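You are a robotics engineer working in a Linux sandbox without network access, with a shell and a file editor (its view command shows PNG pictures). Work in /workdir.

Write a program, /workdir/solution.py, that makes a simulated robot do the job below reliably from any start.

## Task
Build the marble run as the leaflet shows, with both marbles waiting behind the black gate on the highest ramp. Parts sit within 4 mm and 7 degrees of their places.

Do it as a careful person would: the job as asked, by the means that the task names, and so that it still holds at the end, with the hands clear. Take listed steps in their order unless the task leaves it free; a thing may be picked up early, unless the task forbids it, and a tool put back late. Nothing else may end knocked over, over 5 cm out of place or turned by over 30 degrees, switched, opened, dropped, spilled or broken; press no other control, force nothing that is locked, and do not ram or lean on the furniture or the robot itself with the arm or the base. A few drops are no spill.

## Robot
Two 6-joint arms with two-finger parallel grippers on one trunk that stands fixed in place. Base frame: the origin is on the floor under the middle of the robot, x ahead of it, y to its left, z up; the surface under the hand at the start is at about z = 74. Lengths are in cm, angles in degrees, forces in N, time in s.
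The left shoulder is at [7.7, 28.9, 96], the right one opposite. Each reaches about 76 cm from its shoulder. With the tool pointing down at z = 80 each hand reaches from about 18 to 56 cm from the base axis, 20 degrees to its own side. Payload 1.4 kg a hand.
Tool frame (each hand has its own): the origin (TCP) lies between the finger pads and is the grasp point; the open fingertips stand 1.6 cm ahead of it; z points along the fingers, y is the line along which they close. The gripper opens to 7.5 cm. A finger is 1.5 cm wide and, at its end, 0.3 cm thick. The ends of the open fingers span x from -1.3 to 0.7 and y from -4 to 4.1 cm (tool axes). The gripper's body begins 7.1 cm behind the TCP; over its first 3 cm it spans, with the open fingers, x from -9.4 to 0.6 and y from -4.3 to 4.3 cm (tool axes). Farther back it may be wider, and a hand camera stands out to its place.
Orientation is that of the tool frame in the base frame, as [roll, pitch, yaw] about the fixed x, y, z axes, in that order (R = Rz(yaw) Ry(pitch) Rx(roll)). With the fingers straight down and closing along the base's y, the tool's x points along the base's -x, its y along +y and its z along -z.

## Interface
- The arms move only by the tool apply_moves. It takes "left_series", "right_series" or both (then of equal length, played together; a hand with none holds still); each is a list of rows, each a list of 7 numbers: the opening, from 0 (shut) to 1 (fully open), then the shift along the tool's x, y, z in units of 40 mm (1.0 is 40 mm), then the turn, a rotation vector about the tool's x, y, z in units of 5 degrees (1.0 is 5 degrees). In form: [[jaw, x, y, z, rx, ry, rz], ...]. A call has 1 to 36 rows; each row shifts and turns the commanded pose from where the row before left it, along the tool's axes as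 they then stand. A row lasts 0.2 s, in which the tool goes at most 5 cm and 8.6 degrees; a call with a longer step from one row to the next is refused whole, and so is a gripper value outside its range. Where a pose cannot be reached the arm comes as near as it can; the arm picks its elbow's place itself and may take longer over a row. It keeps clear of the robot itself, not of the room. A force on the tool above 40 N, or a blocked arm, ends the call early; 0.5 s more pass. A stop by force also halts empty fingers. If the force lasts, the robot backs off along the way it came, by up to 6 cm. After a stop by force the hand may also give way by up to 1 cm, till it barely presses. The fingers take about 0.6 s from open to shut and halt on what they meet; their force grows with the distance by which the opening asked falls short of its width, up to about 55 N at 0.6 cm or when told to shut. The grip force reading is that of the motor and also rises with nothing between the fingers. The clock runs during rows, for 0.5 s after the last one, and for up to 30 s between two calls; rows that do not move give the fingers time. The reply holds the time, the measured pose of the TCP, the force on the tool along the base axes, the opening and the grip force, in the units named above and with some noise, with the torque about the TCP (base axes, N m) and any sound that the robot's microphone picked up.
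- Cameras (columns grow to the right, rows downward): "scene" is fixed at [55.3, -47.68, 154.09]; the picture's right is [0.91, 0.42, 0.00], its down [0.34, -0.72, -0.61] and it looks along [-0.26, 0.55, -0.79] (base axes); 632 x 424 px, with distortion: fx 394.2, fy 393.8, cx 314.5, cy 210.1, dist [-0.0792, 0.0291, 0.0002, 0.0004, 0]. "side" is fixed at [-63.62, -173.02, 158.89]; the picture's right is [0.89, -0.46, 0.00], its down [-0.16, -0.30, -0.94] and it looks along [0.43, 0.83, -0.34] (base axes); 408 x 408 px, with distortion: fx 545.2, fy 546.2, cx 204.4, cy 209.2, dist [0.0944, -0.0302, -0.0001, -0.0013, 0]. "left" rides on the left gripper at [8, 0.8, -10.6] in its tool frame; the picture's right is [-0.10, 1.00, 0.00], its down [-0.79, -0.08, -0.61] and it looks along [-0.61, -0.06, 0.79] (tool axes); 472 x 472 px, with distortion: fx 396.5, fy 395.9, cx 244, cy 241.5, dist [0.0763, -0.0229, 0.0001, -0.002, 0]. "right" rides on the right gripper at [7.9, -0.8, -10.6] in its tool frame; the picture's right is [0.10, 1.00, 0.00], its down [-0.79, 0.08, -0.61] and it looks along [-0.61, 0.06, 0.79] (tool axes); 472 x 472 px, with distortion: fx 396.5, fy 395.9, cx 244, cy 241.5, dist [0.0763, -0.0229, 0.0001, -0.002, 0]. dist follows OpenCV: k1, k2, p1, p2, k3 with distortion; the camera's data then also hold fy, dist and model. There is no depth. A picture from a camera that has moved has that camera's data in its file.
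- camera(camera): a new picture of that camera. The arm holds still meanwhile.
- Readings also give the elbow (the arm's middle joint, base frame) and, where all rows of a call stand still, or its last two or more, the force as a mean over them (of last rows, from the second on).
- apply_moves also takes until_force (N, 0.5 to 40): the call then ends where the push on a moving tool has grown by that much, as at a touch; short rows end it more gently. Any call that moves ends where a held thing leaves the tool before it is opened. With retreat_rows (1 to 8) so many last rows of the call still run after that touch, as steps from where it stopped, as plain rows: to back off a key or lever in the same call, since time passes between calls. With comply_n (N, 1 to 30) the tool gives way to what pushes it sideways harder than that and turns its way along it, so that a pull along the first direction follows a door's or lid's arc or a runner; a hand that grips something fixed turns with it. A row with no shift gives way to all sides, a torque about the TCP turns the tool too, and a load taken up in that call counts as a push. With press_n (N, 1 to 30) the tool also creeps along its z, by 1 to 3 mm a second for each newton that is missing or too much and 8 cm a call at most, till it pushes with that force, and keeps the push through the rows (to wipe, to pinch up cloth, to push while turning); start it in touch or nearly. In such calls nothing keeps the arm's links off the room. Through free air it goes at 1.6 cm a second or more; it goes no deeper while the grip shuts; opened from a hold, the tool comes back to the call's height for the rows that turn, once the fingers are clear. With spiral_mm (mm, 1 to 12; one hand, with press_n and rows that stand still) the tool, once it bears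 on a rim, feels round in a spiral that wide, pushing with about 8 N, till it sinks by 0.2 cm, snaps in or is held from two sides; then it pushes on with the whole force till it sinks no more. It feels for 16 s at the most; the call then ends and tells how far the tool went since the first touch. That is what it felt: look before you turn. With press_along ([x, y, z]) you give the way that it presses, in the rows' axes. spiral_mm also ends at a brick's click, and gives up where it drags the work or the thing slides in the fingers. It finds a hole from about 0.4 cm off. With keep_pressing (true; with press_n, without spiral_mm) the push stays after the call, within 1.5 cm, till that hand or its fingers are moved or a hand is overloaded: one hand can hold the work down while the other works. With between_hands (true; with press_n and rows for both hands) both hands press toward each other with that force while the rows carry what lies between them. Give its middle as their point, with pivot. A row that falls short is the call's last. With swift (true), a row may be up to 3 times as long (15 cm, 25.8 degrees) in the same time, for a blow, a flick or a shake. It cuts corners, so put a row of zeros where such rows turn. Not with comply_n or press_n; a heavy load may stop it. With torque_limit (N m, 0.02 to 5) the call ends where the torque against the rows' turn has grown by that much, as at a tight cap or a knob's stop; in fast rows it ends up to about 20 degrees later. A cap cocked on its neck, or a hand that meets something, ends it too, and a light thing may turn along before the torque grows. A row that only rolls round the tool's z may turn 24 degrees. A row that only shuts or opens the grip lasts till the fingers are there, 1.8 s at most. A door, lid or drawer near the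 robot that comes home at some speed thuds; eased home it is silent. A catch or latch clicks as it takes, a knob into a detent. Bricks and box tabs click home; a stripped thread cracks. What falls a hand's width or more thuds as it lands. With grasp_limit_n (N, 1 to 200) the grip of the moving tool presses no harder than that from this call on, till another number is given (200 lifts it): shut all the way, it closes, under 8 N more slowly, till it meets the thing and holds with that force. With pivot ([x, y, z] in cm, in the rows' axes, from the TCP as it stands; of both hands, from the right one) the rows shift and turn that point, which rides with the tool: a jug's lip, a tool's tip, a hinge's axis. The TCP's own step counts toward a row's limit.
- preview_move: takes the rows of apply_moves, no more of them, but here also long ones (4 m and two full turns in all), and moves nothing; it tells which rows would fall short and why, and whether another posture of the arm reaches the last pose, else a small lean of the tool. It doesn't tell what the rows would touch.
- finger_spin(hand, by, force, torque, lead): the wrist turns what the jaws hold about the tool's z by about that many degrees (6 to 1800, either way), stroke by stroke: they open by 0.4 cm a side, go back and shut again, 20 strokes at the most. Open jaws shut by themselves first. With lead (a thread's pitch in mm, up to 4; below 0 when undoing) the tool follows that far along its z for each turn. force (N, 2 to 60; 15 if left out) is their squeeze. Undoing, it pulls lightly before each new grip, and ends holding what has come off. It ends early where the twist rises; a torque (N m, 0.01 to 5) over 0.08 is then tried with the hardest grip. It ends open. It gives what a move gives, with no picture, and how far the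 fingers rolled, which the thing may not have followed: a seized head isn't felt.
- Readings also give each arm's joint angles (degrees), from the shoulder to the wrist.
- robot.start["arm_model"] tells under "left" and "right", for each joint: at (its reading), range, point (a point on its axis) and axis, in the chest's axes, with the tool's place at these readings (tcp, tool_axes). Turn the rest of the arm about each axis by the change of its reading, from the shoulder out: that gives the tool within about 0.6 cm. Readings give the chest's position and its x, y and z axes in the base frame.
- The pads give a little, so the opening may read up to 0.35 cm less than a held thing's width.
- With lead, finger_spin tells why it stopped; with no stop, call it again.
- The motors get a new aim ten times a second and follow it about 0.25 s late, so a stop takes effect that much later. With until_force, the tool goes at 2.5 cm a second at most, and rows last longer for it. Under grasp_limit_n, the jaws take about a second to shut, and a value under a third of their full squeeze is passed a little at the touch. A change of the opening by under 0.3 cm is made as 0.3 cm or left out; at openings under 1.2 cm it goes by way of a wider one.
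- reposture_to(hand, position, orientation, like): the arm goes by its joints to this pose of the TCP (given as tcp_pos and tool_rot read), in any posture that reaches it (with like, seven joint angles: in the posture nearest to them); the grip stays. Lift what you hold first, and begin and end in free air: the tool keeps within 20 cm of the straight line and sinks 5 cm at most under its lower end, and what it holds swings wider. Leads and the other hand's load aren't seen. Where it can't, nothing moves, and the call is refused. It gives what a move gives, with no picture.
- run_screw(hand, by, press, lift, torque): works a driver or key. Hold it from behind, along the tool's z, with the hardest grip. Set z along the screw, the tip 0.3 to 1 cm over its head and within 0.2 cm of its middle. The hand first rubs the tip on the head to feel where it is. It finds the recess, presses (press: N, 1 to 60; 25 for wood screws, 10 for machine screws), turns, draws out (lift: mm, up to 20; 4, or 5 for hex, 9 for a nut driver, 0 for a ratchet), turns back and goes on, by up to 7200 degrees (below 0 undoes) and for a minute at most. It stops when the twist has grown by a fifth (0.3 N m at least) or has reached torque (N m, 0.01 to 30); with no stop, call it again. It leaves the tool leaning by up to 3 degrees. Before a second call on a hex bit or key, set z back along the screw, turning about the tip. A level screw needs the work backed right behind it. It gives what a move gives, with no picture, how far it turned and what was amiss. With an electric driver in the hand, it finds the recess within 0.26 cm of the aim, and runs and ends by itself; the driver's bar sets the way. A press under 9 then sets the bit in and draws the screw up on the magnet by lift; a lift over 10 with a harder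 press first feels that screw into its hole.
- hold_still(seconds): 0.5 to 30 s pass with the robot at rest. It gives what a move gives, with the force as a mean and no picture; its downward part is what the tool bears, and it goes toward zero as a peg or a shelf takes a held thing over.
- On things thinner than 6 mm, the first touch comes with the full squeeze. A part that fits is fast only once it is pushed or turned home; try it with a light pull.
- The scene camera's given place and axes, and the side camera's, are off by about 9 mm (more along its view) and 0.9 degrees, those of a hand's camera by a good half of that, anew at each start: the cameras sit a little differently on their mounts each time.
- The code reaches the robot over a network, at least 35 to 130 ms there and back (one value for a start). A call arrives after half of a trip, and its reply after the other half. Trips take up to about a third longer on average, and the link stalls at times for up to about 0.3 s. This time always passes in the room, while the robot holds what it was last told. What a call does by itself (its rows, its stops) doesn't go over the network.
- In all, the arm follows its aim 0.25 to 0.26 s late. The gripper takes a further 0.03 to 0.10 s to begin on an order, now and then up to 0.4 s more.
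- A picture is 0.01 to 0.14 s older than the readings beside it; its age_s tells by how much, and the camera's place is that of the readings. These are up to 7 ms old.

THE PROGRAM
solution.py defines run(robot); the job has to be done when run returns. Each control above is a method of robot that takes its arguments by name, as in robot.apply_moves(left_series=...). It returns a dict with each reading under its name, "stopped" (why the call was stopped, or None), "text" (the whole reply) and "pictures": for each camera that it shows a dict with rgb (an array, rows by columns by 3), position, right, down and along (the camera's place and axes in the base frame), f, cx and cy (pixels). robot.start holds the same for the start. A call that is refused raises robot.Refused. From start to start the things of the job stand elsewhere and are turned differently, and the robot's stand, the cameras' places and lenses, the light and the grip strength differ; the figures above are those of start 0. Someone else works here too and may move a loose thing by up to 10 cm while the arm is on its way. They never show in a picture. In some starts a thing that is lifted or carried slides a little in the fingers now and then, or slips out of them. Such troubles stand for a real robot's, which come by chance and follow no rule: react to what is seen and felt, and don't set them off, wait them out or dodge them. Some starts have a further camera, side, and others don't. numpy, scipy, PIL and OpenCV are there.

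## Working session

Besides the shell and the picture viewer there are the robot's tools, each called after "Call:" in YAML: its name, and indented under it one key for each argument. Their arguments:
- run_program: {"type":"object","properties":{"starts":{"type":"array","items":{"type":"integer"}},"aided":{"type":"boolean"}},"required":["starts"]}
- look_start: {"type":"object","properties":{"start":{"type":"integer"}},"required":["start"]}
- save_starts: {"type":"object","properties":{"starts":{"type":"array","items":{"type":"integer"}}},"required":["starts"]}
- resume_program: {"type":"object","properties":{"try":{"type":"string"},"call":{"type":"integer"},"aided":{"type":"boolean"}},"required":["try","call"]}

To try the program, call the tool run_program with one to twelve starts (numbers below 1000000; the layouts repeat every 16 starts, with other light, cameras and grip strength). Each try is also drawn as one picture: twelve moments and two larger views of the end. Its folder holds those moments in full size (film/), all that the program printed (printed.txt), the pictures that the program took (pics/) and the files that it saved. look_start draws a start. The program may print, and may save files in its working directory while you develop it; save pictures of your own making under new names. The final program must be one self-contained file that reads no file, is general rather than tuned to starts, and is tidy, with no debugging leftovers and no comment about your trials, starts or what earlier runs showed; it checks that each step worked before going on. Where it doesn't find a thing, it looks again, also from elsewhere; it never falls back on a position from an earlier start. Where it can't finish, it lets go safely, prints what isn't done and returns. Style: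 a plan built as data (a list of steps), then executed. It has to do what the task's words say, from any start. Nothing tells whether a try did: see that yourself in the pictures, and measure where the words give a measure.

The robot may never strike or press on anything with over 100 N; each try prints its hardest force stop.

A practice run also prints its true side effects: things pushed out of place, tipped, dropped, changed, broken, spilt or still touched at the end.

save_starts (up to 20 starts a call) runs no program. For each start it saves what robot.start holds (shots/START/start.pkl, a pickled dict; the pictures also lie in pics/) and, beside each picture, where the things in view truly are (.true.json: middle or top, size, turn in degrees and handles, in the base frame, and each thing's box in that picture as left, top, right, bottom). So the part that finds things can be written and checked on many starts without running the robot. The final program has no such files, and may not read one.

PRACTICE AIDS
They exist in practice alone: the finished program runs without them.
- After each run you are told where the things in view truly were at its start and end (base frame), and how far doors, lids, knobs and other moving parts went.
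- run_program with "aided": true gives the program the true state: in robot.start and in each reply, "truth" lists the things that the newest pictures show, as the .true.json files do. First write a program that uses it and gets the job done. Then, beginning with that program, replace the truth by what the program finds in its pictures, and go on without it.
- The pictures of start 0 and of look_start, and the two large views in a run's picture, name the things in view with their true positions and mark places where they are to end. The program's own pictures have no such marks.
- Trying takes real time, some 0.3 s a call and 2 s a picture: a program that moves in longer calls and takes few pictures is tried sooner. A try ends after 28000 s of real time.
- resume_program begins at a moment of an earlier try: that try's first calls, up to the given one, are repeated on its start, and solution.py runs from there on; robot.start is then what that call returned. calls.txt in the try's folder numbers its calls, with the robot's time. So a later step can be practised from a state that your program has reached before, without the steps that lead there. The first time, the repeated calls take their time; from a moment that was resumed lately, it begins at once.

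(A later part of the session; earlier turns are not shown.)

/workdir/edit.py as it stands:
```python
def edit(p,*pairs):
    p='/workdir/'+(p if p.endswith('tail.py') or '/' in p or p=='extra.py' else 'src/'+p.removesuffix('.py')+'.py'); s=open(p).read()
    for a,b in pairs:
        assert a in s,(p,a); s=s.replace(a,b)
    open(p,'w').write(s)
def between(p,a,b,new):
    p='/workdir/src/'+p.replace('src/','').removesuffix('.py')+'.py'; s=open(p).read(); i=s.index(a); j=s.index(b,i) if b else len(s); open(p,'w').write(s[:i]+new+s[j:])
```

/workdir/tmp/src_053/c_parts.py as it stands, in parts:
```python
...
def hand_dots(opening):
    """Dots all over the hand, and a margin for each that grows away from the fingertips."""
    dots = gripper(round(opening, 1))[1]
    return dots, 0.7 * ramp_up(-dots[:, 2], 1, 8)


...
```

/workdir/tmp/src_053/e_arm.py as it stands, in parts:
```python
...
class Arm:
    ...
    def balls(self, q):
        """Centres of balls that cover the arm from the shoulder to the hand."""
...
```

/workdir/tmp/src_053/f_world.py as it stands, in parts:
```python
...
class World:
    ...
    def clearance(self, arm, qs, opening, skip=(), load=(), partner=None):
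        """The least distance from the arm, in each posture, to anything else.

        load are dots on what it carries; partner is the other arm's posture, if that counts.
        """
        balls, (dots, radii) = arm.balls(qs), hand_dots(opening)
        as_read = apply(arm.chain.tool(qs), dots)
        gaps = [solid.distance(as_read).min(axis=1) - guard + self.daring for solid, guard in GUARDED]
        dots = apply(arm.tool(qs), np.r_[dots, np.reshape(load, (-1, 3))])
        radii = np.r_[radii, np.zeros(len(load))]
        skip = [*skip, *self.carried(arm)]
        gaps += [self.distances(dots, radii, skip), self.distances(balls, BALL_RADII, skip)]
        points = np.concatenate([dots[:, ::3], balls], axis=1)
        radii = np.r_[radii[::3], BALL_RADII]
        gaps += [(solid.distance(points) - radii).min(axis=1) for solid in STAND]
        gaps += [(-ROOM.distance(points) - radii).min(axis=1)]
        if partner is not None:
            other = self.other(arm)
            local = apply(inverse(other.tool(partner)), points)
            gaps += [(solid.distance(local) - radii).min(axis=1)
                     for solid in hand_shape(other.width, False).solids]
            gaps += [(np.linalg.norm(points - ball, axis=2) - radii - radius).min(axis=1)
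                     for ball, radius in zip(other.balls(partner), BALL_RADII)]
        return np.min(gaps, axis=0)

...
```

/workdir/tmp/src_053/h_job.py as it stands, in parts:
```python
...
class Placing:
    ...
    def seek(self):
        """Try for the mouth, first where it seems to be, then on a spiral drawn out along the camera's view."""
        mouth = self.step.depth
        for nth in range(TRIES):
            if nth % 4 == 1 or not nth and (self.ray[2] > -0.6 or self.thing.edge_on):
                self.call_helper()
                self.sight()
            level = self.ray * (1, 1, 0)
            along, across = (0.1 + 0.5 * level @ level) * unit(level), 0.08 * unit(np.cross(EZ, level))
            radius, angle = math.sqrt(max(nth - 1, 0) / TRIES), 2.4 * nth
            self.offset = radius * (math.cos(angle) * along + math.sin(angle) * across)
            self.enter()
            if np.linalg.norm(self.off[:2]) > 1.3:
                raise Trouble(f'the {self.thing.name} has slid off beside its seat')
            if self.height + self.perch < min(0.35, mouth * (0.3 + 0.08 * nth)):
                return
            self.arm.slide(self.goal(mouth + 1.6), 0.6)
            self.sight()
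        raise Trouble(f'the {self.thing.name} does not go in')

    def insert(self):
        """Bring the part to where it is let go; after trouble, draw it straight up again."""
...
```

Call:
run_program:
  starts: [192,193,194,195,199,200,202,207,223]

```text
start 192: the program ran to its end; ended at 1044 s after 489 calls; force stops 0; side effects: none; picture: runs/053_start192/film.png
truly, at the start (base frame, cm): marble run base middle [41.3, -2.3, 75.5], turned -94.0 degrees; catch cup middle [31.9, -22.5, 76.3], turned -93.0 degrees; red post middle [45.4, -22.8, 83.2], turned -93.0 degrees; wooden ramp middle [24.0, 22.4, 78.4], turned -71.0 degrees; yellow post middle [45.0, -30.3, 81.4], turned -93.0 degrees; wooden ramp middle [30.1, 24.5, 78.4], turned -71.0 degrees; green post middle [39.4, -22.4, 79.6], turned -93.0 degrees; wooden ramp middle [36.1, 26.6, 78.4], turned -71.0 degrees; blue post middle [35.7, -30.2, 77.8], turned 119.0 degrees; wooden ramp middle [43.7, 23.7, 78.1], turned -68.0 degrees; start gate middle [31.5, -30.5, 76.7], turned -93.0 degrees; glass marble middle [21.9, -11.6, 75.2], turned 93.0 degrees; glass marble middle [24.3, -28.1, 76.3], turned -93.0 degrees; ramp board middle [32.3, 25.3, 75.6], turned -71.0 degrees; post board middle [34.2, -26.2, 75.1], turned -93.0 degrees; marble run leaflet middle [66.9, 4.3, 87.3], turned -95.0 degrees
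truly, at the end (base frame, cm): marble run base middle [41.3, -2.3, 75.5], turned -94.0 degrees; catch cup middle [47.4, -8.7, 78.0], turned 82.0 degrees; red post middle [47.2, -3.7, 82.9], turned -94.0 degrees; wooden ramp middle [47.2, -4.3, 92.4], turned 86.0 degrees; yellow post middle [42.7, 3.6, 81.1], turned -4.0 degrees; wooden ramp middle [35.4, -0.3, 85.2], turned -94.0 degrees; green post middle [35.4, -0.9, 79.3], turned -94.0 degrees; wooden ramp middle [39.3, -8.2, 81.6], turned -4.0 degrees; blue post middle [39.9, -8.2, 77.5], turned 176.0 degrees; wooden ramp middle [43.3, 3.6, 88.8], turned 176.0 degrees; start gate middle [47.4, -0.9, 93.4], turned -94.0 degrees; glass marble middle [47.0, -4.8, 93.3], turned -168.0 degrees; glass marble middle [47.6, -2.3, 93.0], turned 26.0 degrees
The marble run is built.
[489c 188p 129s] end, robot time 1043.8 MB 346

start 193: the program ran to its end; ended at 1285 s after 829 calls; force stops 0; side effects: none; picture: runs/053_start193/film.png
truly, at the start (base frame, cm): marble run base middle [38.0, 2.0, 75.5], turned 46.0 degrees; catch cup middle [35.7, -20.8, 76.3], turned -91.0 degrees; red post middle [49.2, -20.6, 83.2], turned -91.0 degrees; wooden ramp middle [32.4, 27.8, 78.4], turned -90.0 degrees; yellow post middle [49.0, -28.1, 81.4], turned -91.0 degrees; wooden ramp middle [38.8, 27.8, 78.4], turned -90.0 degrees; green post middle [43.2, -20.5, 79.6], turned -91.0 degrees; wooden ramp middle [45.2, 27.8, 78.4], turned -90.0 degrees; blue post middle [43.0, -28.0, 77.8], turned -91.0 degrees; wooden ramp middle [51.6, 27.8, 78.4], turned -90.0 degrees; start gate middle [35.5, -28.8, 76.7], turned -91.0 degrees; glass marble middle [27.6, -16.5, 76.1], turned 42.0 degrees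; glass marble middle [28.2, -26.7, 76.3], turned -91.0 degrees; ramp board middle [41.2, 27.8, 75.6], turned -90.0 degrees; post board middle [38.1, -24.4, 75.1], turned -91.0 degrees; marble run leaflet middle [72.4, 7.4, 87.3], turned -105.0 degrees
truly, at the end (base frame, cm): marble run base middle [38.0, 2.0, 75.5], turned 46.0 degrees; catch cup middle [37.5, 11.0, 78.0], turned -16.0 degrees; red post middle [34.4, 6.9, 82.9], turned -44.0 degrees; wooden ramp middle [43.3, 5.2, 81.6], turned 136.0 degrees; yellow post middle [33.1, -1.6, 81.1], turned 46.0 degrees; wooden ramp middle [41.2, -3.3, 85.2], turned 46.0 degrees; green post middle [41.6, -2.8, 79.3], turned -44.0 degrees; wooden ramp middle [32.7, -1.2, 88.8], turned -44.0 degrees; blue post middle [42.9, 5.6, 77.5], turned -44.0 degrees; wooden ramp middle [34.8, 7.3, 92.4], turned -134.0 degrees; start gate middle [32.4, 4.8, 93.4], turned 46.0 degrees; glass marble middle [35.2, 7.7, 93.3], turned 22.0 degrees; glass marble middle [33.4, 6.0, 93.0], turned 4.0 degrees
cup: the cup does not go in
The marble run is built.
[829c 385p 141s] end, robot time 1285.0 MB 299

start 194: the program ran to its end; ended at 1016 s after 489 calls; force stops 0; side effects: none; picture: runs/053_start194/film.png
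truly, at the start (base frame, cm): marble run base middle [44.0, 4.0, 75.5], turned 153.0 degrees; catch cup middle [41.0, -21.9, 76.3], turned -90.0 degrees; red post middle [54.5, -21.4, 83.2], turned -90.0 degrees; wooden ramp middle [34.5, 29.4, 78.4], turned -93.0 degrees; yellow post middle [54.6, -28.9, 81.4], turned -90.0 degrees; wooden ramp middle [40.8, 29.1, 78.4], turned -93.0 degrees; green post middle [48.5, -21.4, 79.6], turned -90.0 degrees; wooden ramp middle [47.2, 28.7, 78.4], turned -93.0 degrees; blue post middle [48.6, -28.9, 77.8], turned -90.0 degrees; wooden ramp middle [53.6, 28.4, 78.4], turned -93.0 degrees; start gate middle [41.1, -29.9, 76.7], turned -90.0 degrees; glass marble middle [29.3, -14.4, 75.2], turned 56.0 degrees; glass marble middle [33.8, -27.9, 76.3], turned -90.0 degrees; post board middle [43.6, -25.4, 75.1], turned -90.0 degrees; ramp board middle [43.2, 29.0, 75.6], turned -93.0 degrees
truly, at the end (base frame, cm): marble run base middle [44.0, 4.0, 75.5], turned 153.0 degrees; catch cup middle [35.6, 0.8, 78.0], turned -162.0 degrees; red post middle [40.4, -0.9, 82.9], turned -27.0 degrees; wooden ramp middle [39.4, 8.1, 81.6], turned -117.0 degrees; yellow post middle [48.9, 0.4, 81.1], turned -27.0 degrees; wooden ramp middle [48.2, 8.6, 85.2], turned 153.0 degrees; green post middle [47.6, 8.9, 79.3], turned -27.0 degrees; wooden ramp middle [48.6, -0.2, 88.8], turned 63.0 degrees; blue post middle [39.1, 7.6, 77.5], turned -117.0 degrees; wooden ramp middle [39.8, -0.6, 92.4], turned -27.0 degrees; start gate middle [42.9, -2.2, 93.4], turned -27.0 degrees; glass marble middle [39.4, -0.3, 93.3], turned 46.0 degrees; glass marble middle [41.6, -1.5, 93.0], turned 144.0 degrees
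red post: the red post was not gripped as meant
The marble run is built.
[489c 176p 118s] end, robot time 1015.6 MB 350

start 195: the program ran to its end; ended at 1186 s after 620 calls; force stops 0; side effects: none; picture: runs/053_start195/film.png
truly, at the start (base frame, cm): marble run base middle [55.9, 5.6, 75.5], turned 66.0 degrees; catch cup middle [46.4, -21.9, 76.3], turned -89.0 degrees; red post middle [59.9, -21.2, 83.2], turned -89.0 degrees; wooden ramp middle [38.3, 30.0, 78.4], turned -88.0 degrees; yellow post middle [60.0, -28.7, 81.4], turned -89.0 degrees; wooden ramp middle [44.7, 30.3, 78.4], turned -88.0 degrees; green post middle [53.9, -21.3, 79.6], turned -89.0 degrees; wooden ramp middle [51.1, 30.5, 78.4], turned -88.0 degrees; blue post middle [54.0, -28.8, 77.8], turned -89.0 degrees; wooden ramp middle [57.5, 30.8, 78.4], turned -88.0 degrees; start gate middle [46.5, -29.9, 76.7], turned -89.0 degrees; glass marble middle [44.4, -14.0, 75.2], turned -144.0 degrees; glass marble middle [39.2, -28.0, 76.3], turned -89.0 degrees; ramp board middle [47.1, 30.4, 75.6], turned -88.0 degrees; post board middle [49.0, -25.4, 75.1], turned -89.0 degrees
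truly, at the end (base frame, cm): marble run base middle [55.9, 5.6, 75.5], turned 66.0 degrees; catch cup middle [52.4, 13.8, 78.0], turned -69.0 degrees; red post middle [50.9, 9.0, 82.9], turned -24.0 degrees; wooden ramp middle [52.0, 0.8, 88.8], turned -24.0 degrees; yellow post middle [52.5, 0.5, 81.1], turned -24.0 degrees; wooden ramp middle [59.9, 10.4, 81.6], turned 155.0 degrees; green post middle [61.0, 2.2, 79.3], turned -24.0 degrees; wooden ramp middle [60.7, 1.7, 85.2], turned 66.0 degrees; blue post middle [59.3, 10.7, 77.5], turned 65.0 degrees; wooden ramp middle [51.1, 9.5, 92.4], turned -114.0 degrees; start gate middle [49.6, 6.4, 93.4], turned 66.0 degrees; glass marble middle [51.5, 9.8, 93.3], turned -147.0 degrees; glass marble middle [50.2, 7.8, 93.0], turned -44.0 degrees
blue post: no direct way to bring a blue post to its place
The marble run is built.
[620c 237p 156s] end, robot time 1186.0 MB 820

start 199: the program ran to its end; ended at 1036 s after 461 calls; force stops 0; side effects: none; picture: runs/053_start199/film.png
truly, at the start (base frame, cm): marble run base middle [37.7, -8.2, 75.5], turned -23.0 degrees; catch cup middle [31.3, -30.5, 76.3], turned -3.0 degrees; red post middle [43.6, -28.9, 83.2], turned -77.0 degrees; wooden ramp middle [22.5, 18.3, 78.4], turned -92.0 degrees; yellow post middle [45.3, -36.2, 81.4], turned -77.0 degrees; wooden ramp middle [28.9, 18.1, 78.4], turned -92.0 degrees; green post middle [37.7, -30.2, 79.6], turned -77.0 degrees; wooden ramp middle [35.3, 17.9, 78.4], turned -92.0 degrees; blue post middle [39.5, -37.5, 77.8], turned -77.0 degrees; wooden ramp middle [41.7, 17.6, 78.4], turned -92.0 degrees; start gate middle [32.4, -40.3, 76.7], turned -77.0 degrees; glass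 marble middle [23.2, -33.2, 76.3], turned -77.0 degrees; glass marble middle [26.8, -40.0, 76.1], turned -37.0 degrees; ramp board middle [31.3, 18.0, 75.6], turned -92.0 degrees; post board middle [33.8, -35.3, 75.1], turned -77.0 degrees
truly, at the end (base frame, cm): marble run base middle [37.7, -8.2, 75.5], turned -23.0 degrees; catch cup middle [45.9, -4.4, 78.0], turned -132.0 degrees; red post middle [41.0, -3.1, 82.9], turned -23.0 degrees; wooden ramp middle [42.6, -12.0, 81.6], turned 67.0 degrees; yellow post middle [32.6, -4.9, 81.1], turned 67.0 degrees; wooden ramp middle [33.9, -13.1, 85.2], turned -23.0 degrees; green post middle [34.4, -13.4, 79.3], turned -23.0 degrees; wooden ramp middle [32.8, -4.4, 88.8], turned -112.0 degrees; blue post middle [42.8, -11.5, 77.5], turned -113.0 degrees; wooden ramp middle [41.5, -3.3, 92.4], turned 157.0 degrees; start gate middle [38.3, -2.0, 93.4], turned -23.0 degrees; glass marble middle [42.0, -3.4, 93.3], turned 90.0 degrees; glass marble middle [39.6, -2.8, 93.0], turned 114.0 degrees
The marble run is built.
[461c 162p 123s] end, robot time 1035.9 MB 360

start 200: the program ran to its end; ended at 887 s after 420 calls; force stops 0; side effects: none; picture: runs/053_start200/film.png
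truly, at the start (base frame, cm): marble run base middle [41.9, 6.5, 75.5], turned 164.0 degrees; catch cup middle [42.0, -21.5, 76.3], turned -90.0 degrees; red post middle [55.5, -21.0, 83.2], turned -90.0 degrees; wooden ramp middle [34.4, 29.3, 78.4], turned -91.0 degrees; yellow post middle [55.5, -28.5, 81.4], turned -90.0 degrees; wooden ramp middle [40.8, 29.2, 78.4], turned -91.0 degrees; green post middle [49.5, -21.0, 79.6], turned -90.0 degrees; wooden ramp middle [47.2, 29.1, 78.4], turned -91.0 degrees; blue post middle [46.3, -30.8, 77.8], turned 119.0 degrees; wooden ramp middle [53.6, 29.0, 78.4], turned -91.0 degrees; start gate middle [42.0, -29.5, 76.7], turned -90.0 degrees; glass marble middle [35.4, -11.7, 75.2], turned 10.0 degrees; glass marble middle [34.7, -27.5, 76.3], turned -90.0 degrees; post board middle [44.5, -25.0, 75.1], turned -90.0 degrees; ramp board middle [43.2, 29.2, 75.6], turned -91.0 degrees
truly, at the end (base frame, cm): marble run base middle [41.9, 6.5, 75.5], turned 164.0 degrees; catch cup middle [34.3, 1.8, 78.0], turned -165.0 degrees; red post middle [39.3, 1.0, 82.9], turned -16.0 degrees; wooden ramp middle [36.6, 9.7, 81.6], turned -106.0 degrees; yellow post middle [47.4, 3.9, 81.1], turned -16.0 degrees; wooden ramp middle [45.1, 11.9, 85.2], turned 164.0 degrees; green post middle [44.5, 12.0, 79.3], turned -16.0 degrees; wooden ramp middle [47.2, 3.3, 88.8], turned 74.0 degrees; blue post middle [36.4, 9.1, 77.5], turned -16.0 degrees; wooden ramp middle [38.7, 1.2, 92.4], turned -16.0 degrees; start gate middle [42.0, 0.2, 93.4], turned -16.0 degrees; glass marble middle [38.2, 1.1, 93.3], turned 39.0 degrees; glass marble middle [40.7, 1.0, 93.0], turned -156.0 degrees
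The marble run is built.
[420c 150p 106s] end, robot time 886.7 MB 363

start 202: the program ran to its end; ended at 965 s after 445 calls; force stops 0; side effects: none; picture: runs/053_start202/film.png
truly, at the start (base frame, cm): marble run base middle [36.5, -6.6, 75.5], turned 151.0 degrees; catch cup middle [33.0, -29.3, 76.3], turned 46.0 degrees; red post middle [45.5, -31.0, 83.2], turned -90.0 degrees; wooden ramp middle [27.2, 22.1, 78.4], turned -94.0 degrees; yellow post middle [45.5, -38.5, 81.4], turned -90.0 degrees; wooden ramp middle [33.5, 21.6, 78.4], turned -94.0 degrees; green post middle [39.5, -31.0, 79.6], turned -90.0 degrees; wooden ramp middle [39.9, 21.2, 78.4], turned -94.0 degrees; blue post middle [36.4, -40.7, 77.8], turned -149.0 degrees; wooden ramp middle [46.3, 20.7, 78.4], turned -94.0 degrees; start gate middle [32.0, -39.5, 76.7], turned -90.0 degrees; glass marble middle [25.0, -23.2, 75.2], turned -8.0 degrees; glass marble middle [22.7, -35.7, 76.1], turned 11.0 degrees; post board middle [34.5, -35.0, 75.1], turned -90.0 degrees; ramp board middle [35.9, 21.5, 75.6], turned -94.0 degrees; marble run leaflet middle [68.2, -8.1, 87.3], turned -101.0 degrees
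truly, at the end (base frame, cm): marble run base middle [36.5, -6.6, 75.5], turned 151.0 degrees; catch cup middle [28.0, -9.4, 78.0], turned -28.0 degrees; red post middle [32.7, -11.3, 82.9], turned 61.0 degrees; wooden ramp middle [32.1, -2.2, 81.6], turned -119.0 degrees; yellow post middle [41.2, -10.4, 81.1], turned -29.0 degrees; wooden ramp middle [40.9, -2.1, 85.2], turned 151.0 degrees; green post middle [40.3, -1.8, 79.3], turned -29.0 degrees; wooden ramp middle [40.9, -10.9, 88.8], turned 61.0 degrees; blue post middle [31.8, -2.7, 77.5], turned -29.0 degrees; wooden ramp middle [32.1, -11.0, 92.4], turned -29.0 degrees; start gate middle [35.1, -12.8, 93.4], turned -29.0 degrees; glass marble middle [31.7, -10.7, 93.3], turned 85.0 degrees; glass marble middle [34.0, -11.8, 93.0], turned 132.0 degrees
The marble run is built.
[445c 156p 143s] end, robot time 965.4 MB 356

start 207: the program ran to its end; ended at 1099 s after 523 calls; force stops 0; side effects: none; picture: runs/053_start207/film.png
truly, at the start (base frame, cm): marble run base middle [46.5, -4.5, 75.5], turned -81.0 degrees; catch cup middle [42.0, -28.5, 76.3], turned 104.0 degrees; red post middle [56.3, -27.6, 83.2], turned -92.0 degrees; wooden ramp middle [33.9, 20.7, 78.4], turned -77.0 degrees; yellow post middle [56.1, -35.1, 81.4], turned -92.0 degrees; wooden ramp middle [40.1, 22.2, 78.4], turned -77.0 degrees; green post middle [50.3, -27.4, 79.6], turned -92.0 degrees; wooden ramp middle [46.3, 23.6, 78.4], turned -77.0 degrees; blue post middle [50.1, -34.9, 77.8], turned -92.0 degrees; wooden ramp middle [52.6, 25.0, 78.4], turned -77.0 degrees; start gate middle [42.5, -35.7, 76.7], turned -92.0 degrees; glass marble middle [45.6, -20.1, 75.2], turned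 151.0 degrees; glass marble middle [35.3, -33.4, 76.3], turned -92.0 degrees; ramp board middle [42.4, 22.7, 75.6], turned -77.0 degrees; post board middle [45.2, -31.2, 75.1], turned -92.0 degrees; marble run leaflet middle [72.1, 2.1, 87.3], turned -89.0 degrees
truly, at the end (base frame, cm): marble run base middle [46.5, -4.5, 75.5], turned -81.0 degrees; catch cup middle [54.0, -9.3, 78.0], turned -96.0 degrees; red post middle [52.6, -4.5, 82.9], turned -81.0 degrees; wooden ramp middle [52.7, -5.1, 92.4], turned 99.0 degrees; yellow post middle [46.5, 1.6, 81.1], turned -81.0 degrees; wooden ramp middle [47.2, 1.7, 88.8], turned -171.0 degrees; green post middle [40.5, -4.5, 79.3], turned -81.0 degrees; wooden ramp middle [40.4, -3.9, 85.2], turned -81.0 degrees; blue post middle [46.5, -10.6, 77.5], turned -81.0 degrees; wooden ramp middle [46.0, -10.7, 81.6], turned 9.0 degrees; start gate middle [52.2, -1.7, 93.4], turned -81.0 degrees; glass marble middle [53.0, -5.5, 93.3], turned 156.0 degrees; glass marble middle [52.1, -3.2, 93.0], turned 131.0 degrees
The marble run is built.
[523c 199p 107s] end, robot time 1099.0 MB 257

start 223: the program ran to its end; ended at 1136 s after 559 calls; force stops 0; side effects: none; picture: runs/053_start223/film.png
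truly, at the start (base frame, cm): marble run base middle [46.5, -4.5, 75.5], turned -81.0 degrees; catch cup middle [42.0, -28.5, 76.3], turned 104.0 degrees; red post middle [56.3, -27.6, 83.2], turned -92.0 degrees; wooden ramp middle [33.9, 20.7, 78.4], turned -77.0 degrees; yellow post middle [56.1, -35.1, 81.4], turned -92.0 degrees; wooden ramp middle [40.1, 22.2, 78.4], turned -77.0 degrees; green post middle [50.3, -27.4, 79.6], turned -92.0 degrees; wooden ramp middle [46.3, 23.6, 78.4], turned -77.0 degrees; blue post middle [50.1, -34.9, 77.8], turned -92.0 degrees; wooden ramp middle [52.6, 25.0, 78.4], turned -77.0 degrees; start gate middle [42.5, -35.7, 76.7], turned -92.0 degrees; glass marble middle [45.6, -20.1, 75.2], turned 151.0 degrees; glass marble middle [35.3, -33.4, 76.3], turned -92.0 degrees; ramp board middle [42.4, 22.7, 75.6], turned -77.0 degrees; post board middle [45.2, -31.2, 75.1], turned -92.0 degrees; marble run leaflet middle [72.1, 2.1, 87.3], turned -89.0 degrees
truly, at the end (base frame, cm): marble run base middle [46.5, -4.5, 75.5], turned -81.0 degrees; catch cup middle [54.1, -9.3, 78.0], turned -96.0 degrees; red post middle [52.6, -4.5, 82.9], turned -81.0 degrees; wooden ramp middle [52.7, -5.1, 92.4], turned 99.0 degrees; yellow post middle [46.6, 1.6, 81.1], turned -81.0 degrees; wooden ramp middle [47.2, 1.7, 88.8], turned -171.0 degrees; green post middle [40.5, -4.5, 79.3], turned -81.0 degrees; wooden ramp middle [40.4, -3.9, 85.2], turned -80.0 degrees; blue post middle [46.5, -10.6, 77.5], turned -81.0 degrees; wooden ramp middle [45.9, -10.7, 81.6], turned 9.0 degrees; start gate middle [52.2, -1.7, 93.4], turned -81.0 degrees; glass marble middle [53.0, -5.5, 93.3], turned -172.0 degrees; glass marble middle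 [52.1, -3.2, 93.0], turned 110.0 degrees
The marble run is built.
[559c 206p 113s] end, robot time 1135.8 MB 262
```

```bash
cd /workdir; ./lg 053_start193 "WORK cup" | cut -c1-150 | awk '/WORK blue/{exit} {print}' | grep -v "side views" | head -80; ./st 053
```

```text
[43c 15p 28s] WORK cup
[46c 16p 30s] route cup [34.81 -21.07 76.32] ['take right 1.4 [-.3 . 2.2] [.3 . -1.]', 'put right 1.4 [-.3 . 2.2] [.3 . -1.]']
[49c 17p 30s] loose cup [35.02 -20.96 76.25] .71/165 [-.02 -. .01 -.24 -.24 -.]
[52c 18p 31s] loose cup [34.99 -20.99 76.27] .68/165 [. -. . -. .01 .]
[56c 18p 31s] grip right 0 5.83
[58c 19p 31s] held by right .60/145 [-.1 .03 .05 -.05 -.64 .01]
[58c 19p 31s] WORK cup
[58c 19p 32s] route cup [35.1 -21.02 80.62] ['put right 1.8 [-.4 -. 2.] [.3 -. -1.]']
[67c 23p 33s] lined up h .86 [. .03 -.13 -.39 -.12] bias [. . .] 
[71c 24p 33s] pressed to -.58: h .20 F [3.2 5.5 -.3] slid [. . .] 
[71c 24p 33s] entered h .20 off .12 
[84c 31p 35s] lined up h .89 [.02 -.03 -.08 .25 -.06] bias [.09 .03 -.15] 
[89c 33p 35s] pressed to -.58: h .38 F [-3.5 -4.1 -1.4] slid [-. -. -.] 
[89c 33p 35s] entered h .38 off .05 
[101c 41p 37s] lined up h 1.37 [-.03 -.03 .24 .28 -.1] bias [.09 .06 -.13] 
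[106c 43p 37s] pressed to -.58: h .37 F [-4.2 -4.9 -.1] slid [-. -. -.] 
[106c 43p 37s] entered h .37 off .05 
[118c 51p 39s] lined up h 1.33 [.01 -.01 .21 -.14 .05] bias [.11 .14 -.13] 
[123c 53p 39s] pressed to -.58: h .39 F [-2.2 -1.6 -.1] slid [-. -. -.] 
[123c 53p 39s] entered h .39 off .06 
[147c 69p 41s] lined up h 1.17 [.01 .03 .37 -.07 .02] bias [-.05 -.09 -.14] 
[152c 71p 42s] pressed to -.58: h .37 F [-1.3 -2. -.2] slid [-. -. -.] 
[152c 71p 42s] entered h .37 off .12 
[155c 73p 43s] TROUBLE no free way for the left arm
[166c 81p 44s] lined up h 1.17 [.02 .03 .27 -.04 .05] bias [.2 .18 -.13] 
[171c 83p 44s] pressed to -.58: h .86 F [-3. -3.4 -.6] slid [-. -. -.] 
[171c 83p 44s] entered h .86 off .47 
[189c 95p 46s] lined up h .88 [.01 -.02 -.23 -.12 .] bias [.02 .02 -.14] 
[194c 97p 46s] pressed to -.58: h .76 F [-5.4 -7.2 -.2] slid [-. -. -.] 
[194c 97p 46s] entered h .76 off .67 
[221c 115p 49s] lined up h 1.19 [. -.01 .28 -.17 -.02] bias [.06 -.05 -.12] 
[226c 117p 50s] pressed to -.58: h .37 F [-4.8 -5.7 -.9] slid [-. -. -.] 
[226c 117p 50s] entered h .37 off .05 
[253c 135p 53s] lined up h 1.11 [-.02 .02 .27 -.3 .23] bias [.22 .28 -.14] 
[258c 137p 53s] pressed to -.58: h .50 F [-2.8 -2.3 .] slid [-. -. -.] 
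[258c 137p 53s] entered h .50 off .08 
[261c 139p 54s] TROUBLE no free way for the left arm
[278c 151p 56s] lined up h 1.05 [.01 .01 .23 -.36 -.09] bias [-.09 -.12 -.14] 
[283c 153p 56s] pressed to -.58: h .36 F [-2.4 -1.3 -.9] slid [-. -. -.] 
[283c 153p 56s] entered h .36 off .17 
[287c 155p 57s] resync right
[305c 167p 58s] lined up h 1.23 [-.01 -.01 .49 -.5 -.02] bias [.19 .11 -.14] 
[310c 169p 59s] pressed to -.58: h .54 F [-6. -7.4 -1.3] slid [-. -. -.] 
[310c 169p 59s] entered h .54 off .19 
[334c 185p 61s] lined up h 1.04 [-.03 -.02 .28 -.26 .05] bias [.09 .16 -.15] 
[339c 187p 62s] pressed to -.58: h .42 F [1.4 2.7 1.] slid [-. -. -.] 
[339c 187p 62s] entered h .42 off .01 
[357c 199p 64s] lined up h .97 [.01 .01 -.05 .09 .] bias [-.04 -.15 -.12] 
[362c 201p 64s] pressed to -.58: h .35 F [-.6 -.5 -.1] slid [-. -. -.] 
[362c 201p 64s] entered h .35 off .21 
[365c 203p 65s] TROUBLE no free way for the left arm
[398c 225p 68s] lined up h 1.16 [-.01 -.05 .26 .11 -.03] bias [.29 .32 -.13] 
[403c 227p 69s] pressed to -.58: h .57 F [-5.8 -7.2 -1.2] slid [-. -. -.] 
[403c 227p 69s] entered h .57 off .17 
[406c 229p 69s] TROUBLE the cup does not go in
[408c 229p 69s] grip right 0 5.83
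[408c 229p 69s] WORK cup
[408c 229p 70s] route cup [37.34 11.47 83.31] ['put right 2.2 [-.3 -. 1.9] [.3 . -1.]']
[409c 229p 70s] resync left
[426c 236p 72s] lined up h 1.09 [-.01 .02 -.07 -.8 -.03] bias [. . .] 
[430c 237p 72s] pressed to -.58: h .09 F [-6.3 -7.6 -1.9] slid [-. -. -.] 
[430c 237p 72s] entered h .09 off .22 
[431c 237p 72s] grip right 7.5 7.51
[433c 238p 72s] CHECK cup right .54/236/0.4 .73/166/1.0 .74/166/1.0 [.27 .09 .08 -.04 -.42 .01] 
053_start192 tries: | troubles 0 stops 0 forget 0 [489c 188p 129s] end, robot time 1043.8 
053_start193 tries: cup:15 gate:2 | troubles 4 stops 0 forget 0 [829c 385p 141s] end, robot time 1285.0 
053_start194 tries: gate:3 | troubles 2 stops 0 forget 0 [489c 176p 118s] end, robot time 1015.6 
053_start195 tries: green:2 | troubles 1 stops 0 forget 1 [620c 237p 156s] end, robot time 1186.0 
053_start199 tries: | troubles 0 stops 0 forget 0 [461c 162p 123s] end, robot time 1035.9 
053_start200 tries: | troubles 0 stops 0 forget 0 [420c 150p 106s] end, robot time 886.7 M
053_start202 tries: | troubles 0 stops 0 forget 0 [445c 156p 143s] end, robot time 965.4 M
053_start207 tries: r-blue:2 | troubles 1 stops 0 forget 0 [523c 199p 107s] end, robot time 1099.0 
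053_start223 tries: red:2 | troubles 0 stops 0 forget 0 [559c 206p 113s] end, robot time 1135.8 
```

```bash
cd /workdir; ./lg 053_start193 "WORK cup" -v | cut -c1-190 | awk '/\[112c|\[11[0-9]c/{exit} {print}' | sed -n 12,70p; python3 view.py 053_start193 4 0.8 24 32 33 43 53 97 137 237
```

```text
[58c 19p 31s] held by right .60/145 [-.1 .03 .05 -.05 -.64 .01]
[58c 19p 31s] WORK cup
[58c 19p 32s] route cup [35.1 -21.02 80.62] ['put right 1.8 [-.4 -. 2.] [.3 -. -1.]']
[60c 19p 32s] . follow right [-.16 .22 -.75 -.86 -.3 .1]
[61c 20p 32s] . see h 3.73 miss [.28 .44 3.97 -3.66 -.12] held .56/144 [.02 -.12 2.92] build .74/128 [.01 .08 -.]
[63c 21p 33s] . see h .82 miss [-.06 .12 .11 -.15 -.1] held .57/144 [-. -. -.] build .75/123 [-.1 .05 .03]
[64c 21p 33s] . pulse [. . . -.13 -.31 .21] -> [-.02 -.03 -.01 .01 -.59 .3] K [.6 1.18 1.]
[65c 22p 33s] . see h .84 miss [.12 -.02 -.29 -.7 -.05] held .57/144 [-. -. -.] build .75/120 [.02 -.01 .01]
[66c 22p 33s] . pulse [. . . -.13 .31 -.11] -> [-.1 .03 . -.11 .3 -.2] K [.7 .82 .97]
[67c 23p 33s] . see h .86 miss [. .03 -.13 -.39 -.12] held .57/144 [-. -. -.] build .75/120 [.06 -.04 -.04]
[67c 23p 33s] lined up h .86 [. .03 -.13 -.39 -.12] bias [. . .] 
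[69c 23p 33s] . follow right [-.18 -.63 -.54 .97 -.06 -.18]
[71c 24p 33s] . see h .20 miss [-.14 -.14 -.29 .36 -.06] held .59/144 [. . .] build .73/118 [.1 -.09 .01]
[71c 24p 33s] pressed to -.58: h .20 F [3.2 5.5 -.3] slid [. . .] 
[71c 24p 33s] entered h .20 off .12 
[73c 25p 33s] . see h 1.80 miss [.36 .51 1.61 -1.15 -.15] held .57/144 [-. -. -.] build .77/126 [-.04 .03 .02]
[73c 25p 34s] side views 2 ray [.47 .56 -.68] [-. 28. 16.] [-. 28. 16.]
[76c 25p 34s] . follow left [-.01 -.32 .61 -.4 .21 .02]
[78c 27p 34s] . aside True .72/307 .55/243 ['0.58/144', '0.51/99'] [.01 -.01 -.04] bias [-.17 -.01 -.01]
[78c 27p 34s] . see h 2.01 miss [.44 .63 1.7 -1.16 -.14] held .57/144 [-. -. -.] build .78/125 [-.05 -.05 -.09]
[81c 29p 35s] . aside True .72/284 .55/242 ['0.59/144', '0.50/98'] [-. .01 -.04] bias [-.14 .02 .09]
[81c 29p 35s] . see h .81 miss [.23 .32 .71 -.32 .02] held .57/144 [-. -. -.] build .76/114 [.09 .04 .09]
[82c 29p 35s] . pulse [. . . -.9 -.03 .] -> [-.08 -.02 -.02 -1.01 -.11 .] K [.71 .98]
[84c 31p 35s] . aside True .70/279 .56/245 ['0.58/144', '0.53/101'] [. . -.02] bias [-.16 .05 .06]
[84c 31p 35s] . see h .89 miss [.02 -.03 -.08 .25 -.06] held .57/144 [-. -. -.] build .75/118 [.03 -.03 -.01]
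[84c 31p 35s] lined up h .89 [.02 -.03 -.08 .25 -.06] bias [.09 .03 -.15] 
[86c 31p 35s] . follow right [.08 -.86 -.41 1.07 .05 -.02]
[89c 33p 35s] . aside True .70/270 .57/241 ['0.58/146', '0.56/95'] [.04 -.05 .37] bias [-.17 -.02 .04]
[89c 33p 35s] . see h .38 miss [-.04 .02 .2 -. -.03] held .57/144 [-. -. -.] build .73/120 [-.06 -. -.03]
[89c 33p 35s] pressed to -.58: h .38 F [-3.5 -4.1 -1.4] slid [-. -. -.] 
[89c 33p 35s] entered h .38 off .05 
[90c 33p 35s] . follow right [.05 .54 -.61 .42 .23 -.06]
[92c 35p 36s] . aside True .70/302 .53/244 ['0.57/144', '0.46/100'] [-.04 .04 -.37] bias [-.17 -.01 .02]
[92c 35p 36s] . see h 1.74 miss [.26 .41 1.4 -.73 -.09] held .57/144 [-. -. -.] build .77/123 [.01 .05 .05]
[95c 37p 36s] . aside True .71/288 .53/244 ['0.57/144', '0.47/100'] [-. . -.03] bias [-.16 .02 .03]
[95c 37p 36s] . see h 1.10 miss [.23 .17 .41 -.15 -.17] held .57/144 [-. -. -.] build .76/119 [.03 -.04 -.04]
[96c 37p 36s] . pulse [. . . -.63 .25 .08] -> [-. .03 -.52 -.33 .2 .] K [.63 .82 .93]
[98c 39p 36s] . aside True .68/295 .57/245 ['0.59/145', '0.54/100'] [.01 -. -.02] bias [-.16 .01 .03]
[98c 39p 36s] . see h 1.36 miss [-.05 -.06 .13 .32 -.13] held .57/144 [-. -. -.] build .76/121 [-.01 -. -.03]
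[99c 39p 37s] . pulse [. . . .18 . .13] -> [.02 -.01 . .11 -.01 .1] K [.93 .99]
[101c 41p 37s] . aside True .69/294 .57/245 ['0.58/145', '0.54/100'] [-. . .01] bias [-.16 .01 .04]
[101c 41p 37s] . see h 1.37 miss [-.03 -.03 .24 .28 -.1] held .57/144 [-. -. -.] build .75/121 [-.03 .01 -.01]
[101c 41p 37s] lined up h 1.37 [-.03 -.03 .24 .28 -.1] bias [.09 .06 -.13] 
[103c 41p 37s] . follow right [.05 -.65 -.92 1.61 .15 -.09]
[106c 43p 37s] . aside True .68/271 .56/242 ['0.57/146', '0.53/96'] [.05 -.06 .41] bias [-.15 -.02 .03]
[106c 43p 37s] . see h .37 miss [-.03 .03 .46 -.12 -.01] held .57/144 [-. -. -.] build .73/120 [-.01 -.02 .02]
[106c 43p 37s] pressed to -.58: h .37 F [-4.2 -4.9 -.1] slid [-. -. -.] 
[106c 43p 37s] entered h .37 off .05 
[109c 45p 38s] . aside True .69/304 .53/245 ['0.57/145', '0.48/100'] [-.05 .06 -.39] bias [-.16 -.01 .01]
[109c 45p 38s] . see h 1.67 miss [.35 .36 1.15 -.88 -.14] held .57/144 [-. -. -.] build .77/123 [.06 .05 .06]
24; right; cup 0.58/150; base 0.73/118
32; right; base 0.73/120; joint 0.57/146
33; left; base 0.70/270; joint 0.57/95
43; left; base 0.68/271; joint 0.56/96
53; left; base 0.68/267; joint 0.57/95
97; left; base 0.66/276; joint 0.56/99
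137; left; base 0.63/277; joint 0.55/97
237; right; cup 0.67/149; base 0.71/125
```

View /workdir/tmp/m.png

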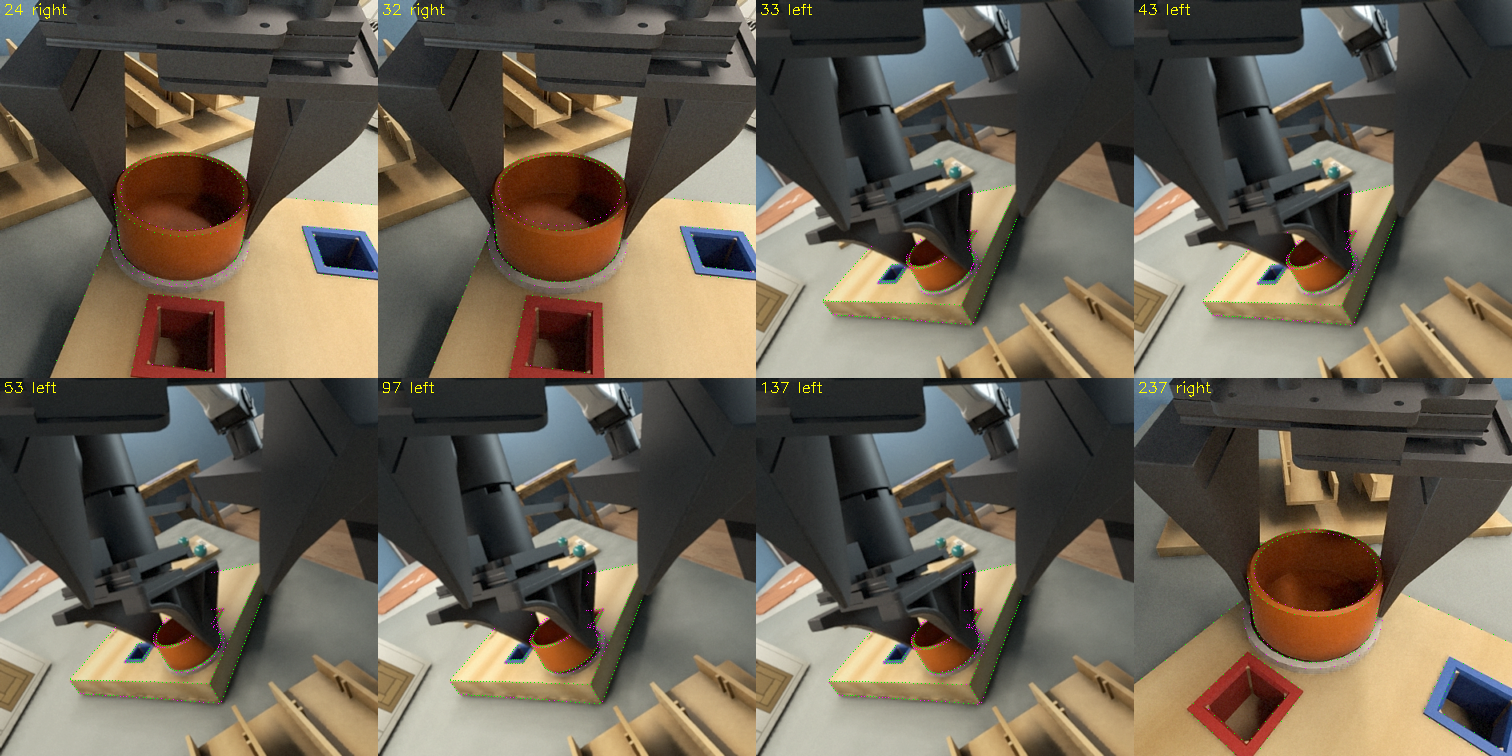

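```bash
cd /workdir; cat > tmp/e54.py <<'E'
import sys; sys.path.insert(0,'/workdir')
from edit import *
edit('h_job',("min(0.35, mouth * (0.3 + 0.08 * nth)):","min(0.35 + 0.03 * nth, mouth * (0.3 + 0.15 * nth)):"))
edit('f_world',("""        balls, (dots, radii) = arm.balls(qs), hand_dots(opening)
        as_read""","""        if len(qs) > 300:
            return np.concatenate([self.clearance(arm, some, opening, skip, load, partner)
                                   for some in np.array_split(qs, len(qs) // 150)])
        balls, (dots, radii) = arm.balls(qs), hand_dots(opening)
        as_read"""))
E
python3 tmp/e54.py; ./lg 051_start190 "WORK gate" | cut -c1-200 | awk '/WORK first/{exit} {print}' | head -50; echo; ./lg 053_start194 "WORK red post" | cut -c1-200 | head -16
```

```text
[374c 138p 120s] WORK gate
[374c 138p 121s] route gate [40.63 -23.45 76.77] ['take left 3.0 [-.9 . 4.1] [.8 . -.6]', 'put left 2.7 [-.9 . 4.1] [.8 . -.6]']
[377c 139p 122s] loose gate [40.26 -23.33 76.95] .85/94 [.04 .03 .05 .33 .19 -.15]
[383c 140p 122s] loose gate [40.2 -23.35 76.97] .85/93 [.05 .06 .03 -.19 .13 -.22]
[385c 140p 122s] grip left 0 2.32
[387c 141p 123s] held by left .48/42 [.41 -. .38 .13 -11.84 -.33]
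[387c 141p 123s] WORK gate
[387c 141p 129s] route gate [40.38 -25.8 84.44] ['pass right 5.2 [-.1 . -.4] [.2 . 1.]', 'pass left 5.0 [.7 . 4.3] [-.5 . -.9]', 'put left 1.8 [.7 . 4.3] [-.5 . -.9]']
[389c 142p 130s] held by left .60/42 [.28 -. .2 .19 1.48 -.42]
[391c 143p 130s] held by right .44/120 [-.12 1.84 .03 .09 -.79 .64]
[393c 144p 130s] held by right .44/119 [.13 -.06 -.06 .4 -1.22 -.31]
[396c 144p 130s] grip right 0 .04
[397c 144p 130s] grip right 6.4 6.42
[398c 144p 130s] TROUBLE the gate was not gripped as meant
[399c 144p 130s] grip left 0 2.28
[399c 144p 130s] WORK gate
[399c 144p 137s] route gate [32.42 2.52 107.32] ['pass right 5.0 [.8 . -.1] [-.8 . .6]', 'pass left 4.8 [.7 . 4.3] [-.5 . -.9]', 'put left 1.8 [.7 . 4.3] [-.5 . -.9]']
[400c 144p 137s] resync right
[403c 145p 137s] held by left .64/42 [. -. . .21 .02 -.46]
[405c 146p 137s] held by right .44/122 [.17 -.92 -.26 -.62 -1.42 .2]
[407c 147p 138s] held by right .41/121 [.07 -.51 -.06 .06 -1.42 .07]
[409c 147p 138s] grip right 0 .0
[410c 147p 138s] grip right 6.4 6.42
[411c 147p 138s] TROUBLE the gate was not gripped as meant
[412c 147p 138s] grip left 0 2.28
[412c 147p 138s] WORK gate
[412c 147p 144s] route gate [30. -12.89 101.12] ['pass right 5.0 [-.8 . -.1] [.8 . .6]', 'pass left 4.8 [.7 . 4.3] [-.5 . -.9]', 'put left 1.8 [.7 . 4.3] [-.5 . -.9]']
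[415c 148p 144s] held by left .65/42 [. -. -. .18 -.02 -.4]
[417c 149p 144s] held by right .44/122 [.11 -.83 -.36 -.71 -1.28 .35]
[419c 150p 144s] held by right .38/121 [.04 -.52 -.29 -2.35 -1.5 .17]
[421c 150p 144s] grip right 0 .0
[422c 150p 144s] grip right 6.4 6.42
[423c 150p 144s] TROUBLE the gate was not gripped as meant
[424c 150p 144s] grip left 0 2.28
[424c 150p 144s] WORK gate
[429c 150p 147s] grip left 6.0 6.0
[430c 150p 147s] forget gate [34.11 -4.94 76.14]
[434c 151p 152s] route gate [35.38 -3.75 74.43] None
[434c 151p 152s] route gate [35.38 -3.75 74.43] ['take left 3.2 [1. . 3.9] [-.9 . -.3]', 'put left 2.7 [1. . 3.9] [-.9 . -.3]']
[439c 152p 153s] loose gate [35.68 -3.23 74.5] .64/126 [. -. . .01 . .]
[442c 153p 153s] loose gate [35.61 -3.26 74.43] .70/125 [-.06 -.03 -.07 -.03 -.02 -.19]
[448c 153p 153s] grip left 0 2.28
[450c 154p 153s] held by left .80/103 [. .01 .1 -.19 -.83 .61]
[450c 154p 153s] WORK gate
[450c 154p 154s] route gate [35.66 -3.15 79.01] ['put left 2.6 [1.6 . 3.9] [-.9 . -.4]']
[453c 155p 154s] side views 34 ray [.76 -.65 -.02] [-12. -21. 8.] [-12. -21. 8.]
[459c 159p 156s] lined up h 1.69 [.03 .02 -.28 -.59 -.14] bias [.1 -.1 -.01] 
[462c 161p 157s] entered h .05 
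[464c 161p 157s] grip left 6.0 5.97
[466c 162p 157s] CHECK gate askew .55/194/0.1 .69/56/0.4 .78/54/0.4 [.52 .01 -.03 -.39 -14.33 -.37] 

[293c 107p 81s] WORK red post
[293c 107p 82s] route red post [53.55 -22.26 83.22] ['take right 1.1 [. . 7.6] [.2 . -1.]', 'put right .4 [. . 7.6] [.2 . -1.]']
[295c 107p 82s] resync right
[297c 107p 82s] resync right
[299c 108p 82s] loose red post [53.73 -22.2 83.18] .86/223 [-.14 .23 .11 -.14 -.89 2.11]
[300c 108p 82s] resync right
[306c 109p 83s] loose red post [53.94 -22.37 83.17] .93/127 [-.15 .16 .04 -.51 -.92 .84]
[308c 109p 83s] grip right 0 1.92
[309c 109p 83s] grip right 5.6 5.64
[310c 109p 83s] resync right
[311c 109p 83s] TROUBLE the red post was not gripped as meant
[311c 109p 83s] WORK red post
[311c 109p 83s] route red post [53.75 -22.33 83.24] ['take right .2 [-.3 . 4.3] [.3 . -1.]', 'put right .7 [-.3 . 4.3] [.3 . -1.]']
[314c 110p 84s] loose red post [53.82 -22.24 83.16] .90/262 [-.1 .14 .02 -.63 -1.04 -.19]
[320c 111p 84s] loose red post [53.8 -22.28 83.14] .87/263 [-.1 .14 -.01 -.68 -.87 -.75]
[326c 111p 84s] grip right 0 1.92
```

```bash
cd /workdir; ./lg 051_start181 "WORK ramp on the red" | cut -c1-200 | awk '/WORK gate/{exit} {print}' | head -40; echo; ./lg 051_start189 "WORK ramp on the red" | cut -c1-260 | awk '/WORK gate/{exit} {print}' | grep -B5 -A6 "STOP"; echo;  ./lg 051_start180 "WORK ramp on the red" | cut -c1-200 | grep -B6 -A6 "TROUBLE"
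```

```text
[313c 112p 96s] WORK ramp on the red post
[313c 112p 97s] route ramp [23.83 28.32 77.9] ['take left .1 [.2 . 3.8] [. . -1.]', 'put left 1.0 [.2 . 3.8] [. . -1.]']
[316c 113p 98s] forget ramp [23.83 28.32 77.9]
[316c 113p 102s] TROUBLE the ramp is not where it was
[316c 113p 102s] WORK ramp on the red post
[338c 122p 339s] route ramp [23.54 30. 77.35] ['take left .7 [.2 . 3.8] [. . -1.]', 'put left 1.0 [.2 . 3.8] [. . -1.]']
[340c 123p 340s] loose ramp [23.78 27.9 78.39] .82/276 [-. . -. .01 -.02 -.01]
[340c 123p 340s] TROUBLE the way to the ramp is not as planned
[340c 123p 340s] WORK ramp on the red post
[340c 123p 340s] route ramp [23.78 27.9 78.39] ['take left .3 [-.3 . 3.8] [.2 . -1.]', 'put left .9 [-.3 . 3.8] [.2 . -1.]']
[343c 124p 341s] loose ramp [23.86 27.74 78.41] .80/300 [.08 -.16 .02 .21 -.02 .11]
[345c 125p 341s] loose ramp [23.81 27.71 78.45] .75/351 [-.05 -.02 .04 .2 .08 -.18]
[347c 125p 341s] grip left 0 3.74
[349c 126p 341s] held by left .77/367 [-. -. -.02 -.1 -.22 .15]
[349c 126p 341s] WORK ramp on the red post
[349c 126p 342s] route ramp [23.65 27.74 82.89] ['put left .9 [-.3 . 3.8] [.2 -. -1.]']
[358c 130p 344s] lined up h 2.88 [. .04 .22 -.4 -.25] bias [-. -. .] 
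[362c 131p 344s] pressed to 1.10: h 1.18 F [-2.1 1.1 -2.6] slid [-. . -.] 
[365c 132p 345s] pressed to -.40: h -.03 F [-1.8 1.6 -1.5] slid [. -. .] 
[365c 132p 345s] entered h -.03 
[366c 132p 345s] grip left 7.1 7.13
[368c 133p 345s] CHECK ramp on the red post right .68/1105/0.3 .80/301/0.7 .79/301/0.7 [.02 .01 -.06 -.09 .05 .37] 

[424c 161p 101s] WORK ramp on the red post
[424c 161p 101s] route ramp [40.66 21.37 82.8] ['pass right 3.8 [-5.2 . 4.3] [.9 . -.5]', 'put right 1.2 [-5.2 . 4.3] [.9 . -.5]']
[428c 162p 102s] held by left .55/229 [-.03 -.03 .01 -.35 .12 -.39]
[430c 163p 102s] held by right .74/170 [.21 -.22 .2 -1.16 -.95 .23]
[432c 164p 102s] held by right .70/158 [-.11 -.08 -.06 -.11 -.3 -.35]
[433c 164p 102s] STOP apply_moves None t: 818.1 | left_tcp_pos: [30.22, 6.67, 102.73] | left_tool_rot: [152.9, 15.6, 114.0] | left_wrist_force: [.1, .6, -1.7] | left_wrist_torque: [.01, .05, -.01] | l
[433c 164p 102s] resync right
[434c 164p 102s] TROUBLE the right arm was stopped: out of reach
[435c 164p 102s] grip left 0 3.75
[435c 164p 102s] WORK ramp on the red post
[435c 164p 103s] route ramp [30.91 2.44 104.65] ['pass right 3.9 [-5.2 . 4.3] [.9 . -.5]', 'put right 1.2 [-5.2 . 4.3] [.9 . -.5]']
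[439c 165p 103s] held by left .57/229 [.03 -.02 -.06 -.28 .28 -.27]

[321c 109p 81s] grip right 0 2.8
[322c 109p 81s] grip left 7.1 7.1
[325c 110p 82s] held by right .71/363 [.03 .01 -.06 .1 .19 -.24]
[325c 110p 82s] WORK ramp on the red post
[325c 110p 82s] route ramp [31.59 -9.11 100.12] ['pass left 3.8 [.5 . 3.6] [-.6 . -.8]', 'put left 2.0 [.5 . 3.6] [-.6 . -.8]']
[327c 111p 82s] held by right .71/334 [-.34 -.02 .48 .26 .01 .14]
[327c 111p 82s] TROUBLE the left arm cannot reach that far
[328c 111p 82s] grip right 0 2.8
[328c 111p 82s] WORK ramp on the red post
[328c 111p 83s] route ramp [27.35 -9.03 98.22] ['pass left 3.8 [.5 . 3.6] [-.6 . -.8]', 'put left 2.0 [.5 . 3.6] [-.6 . -.8]']
[330c 112p 83s] held by right .73/341 [-.01 -.01 -. .75 -.11 .01]
[334c 113p 83s] held by left .80/383 [-.03 .02 -.14 -.53 -2.3 -8.87]
[337c 114p 84s] held by left .82/379 [-.05 -.02 -.06 .06 -.2 -.4]
```

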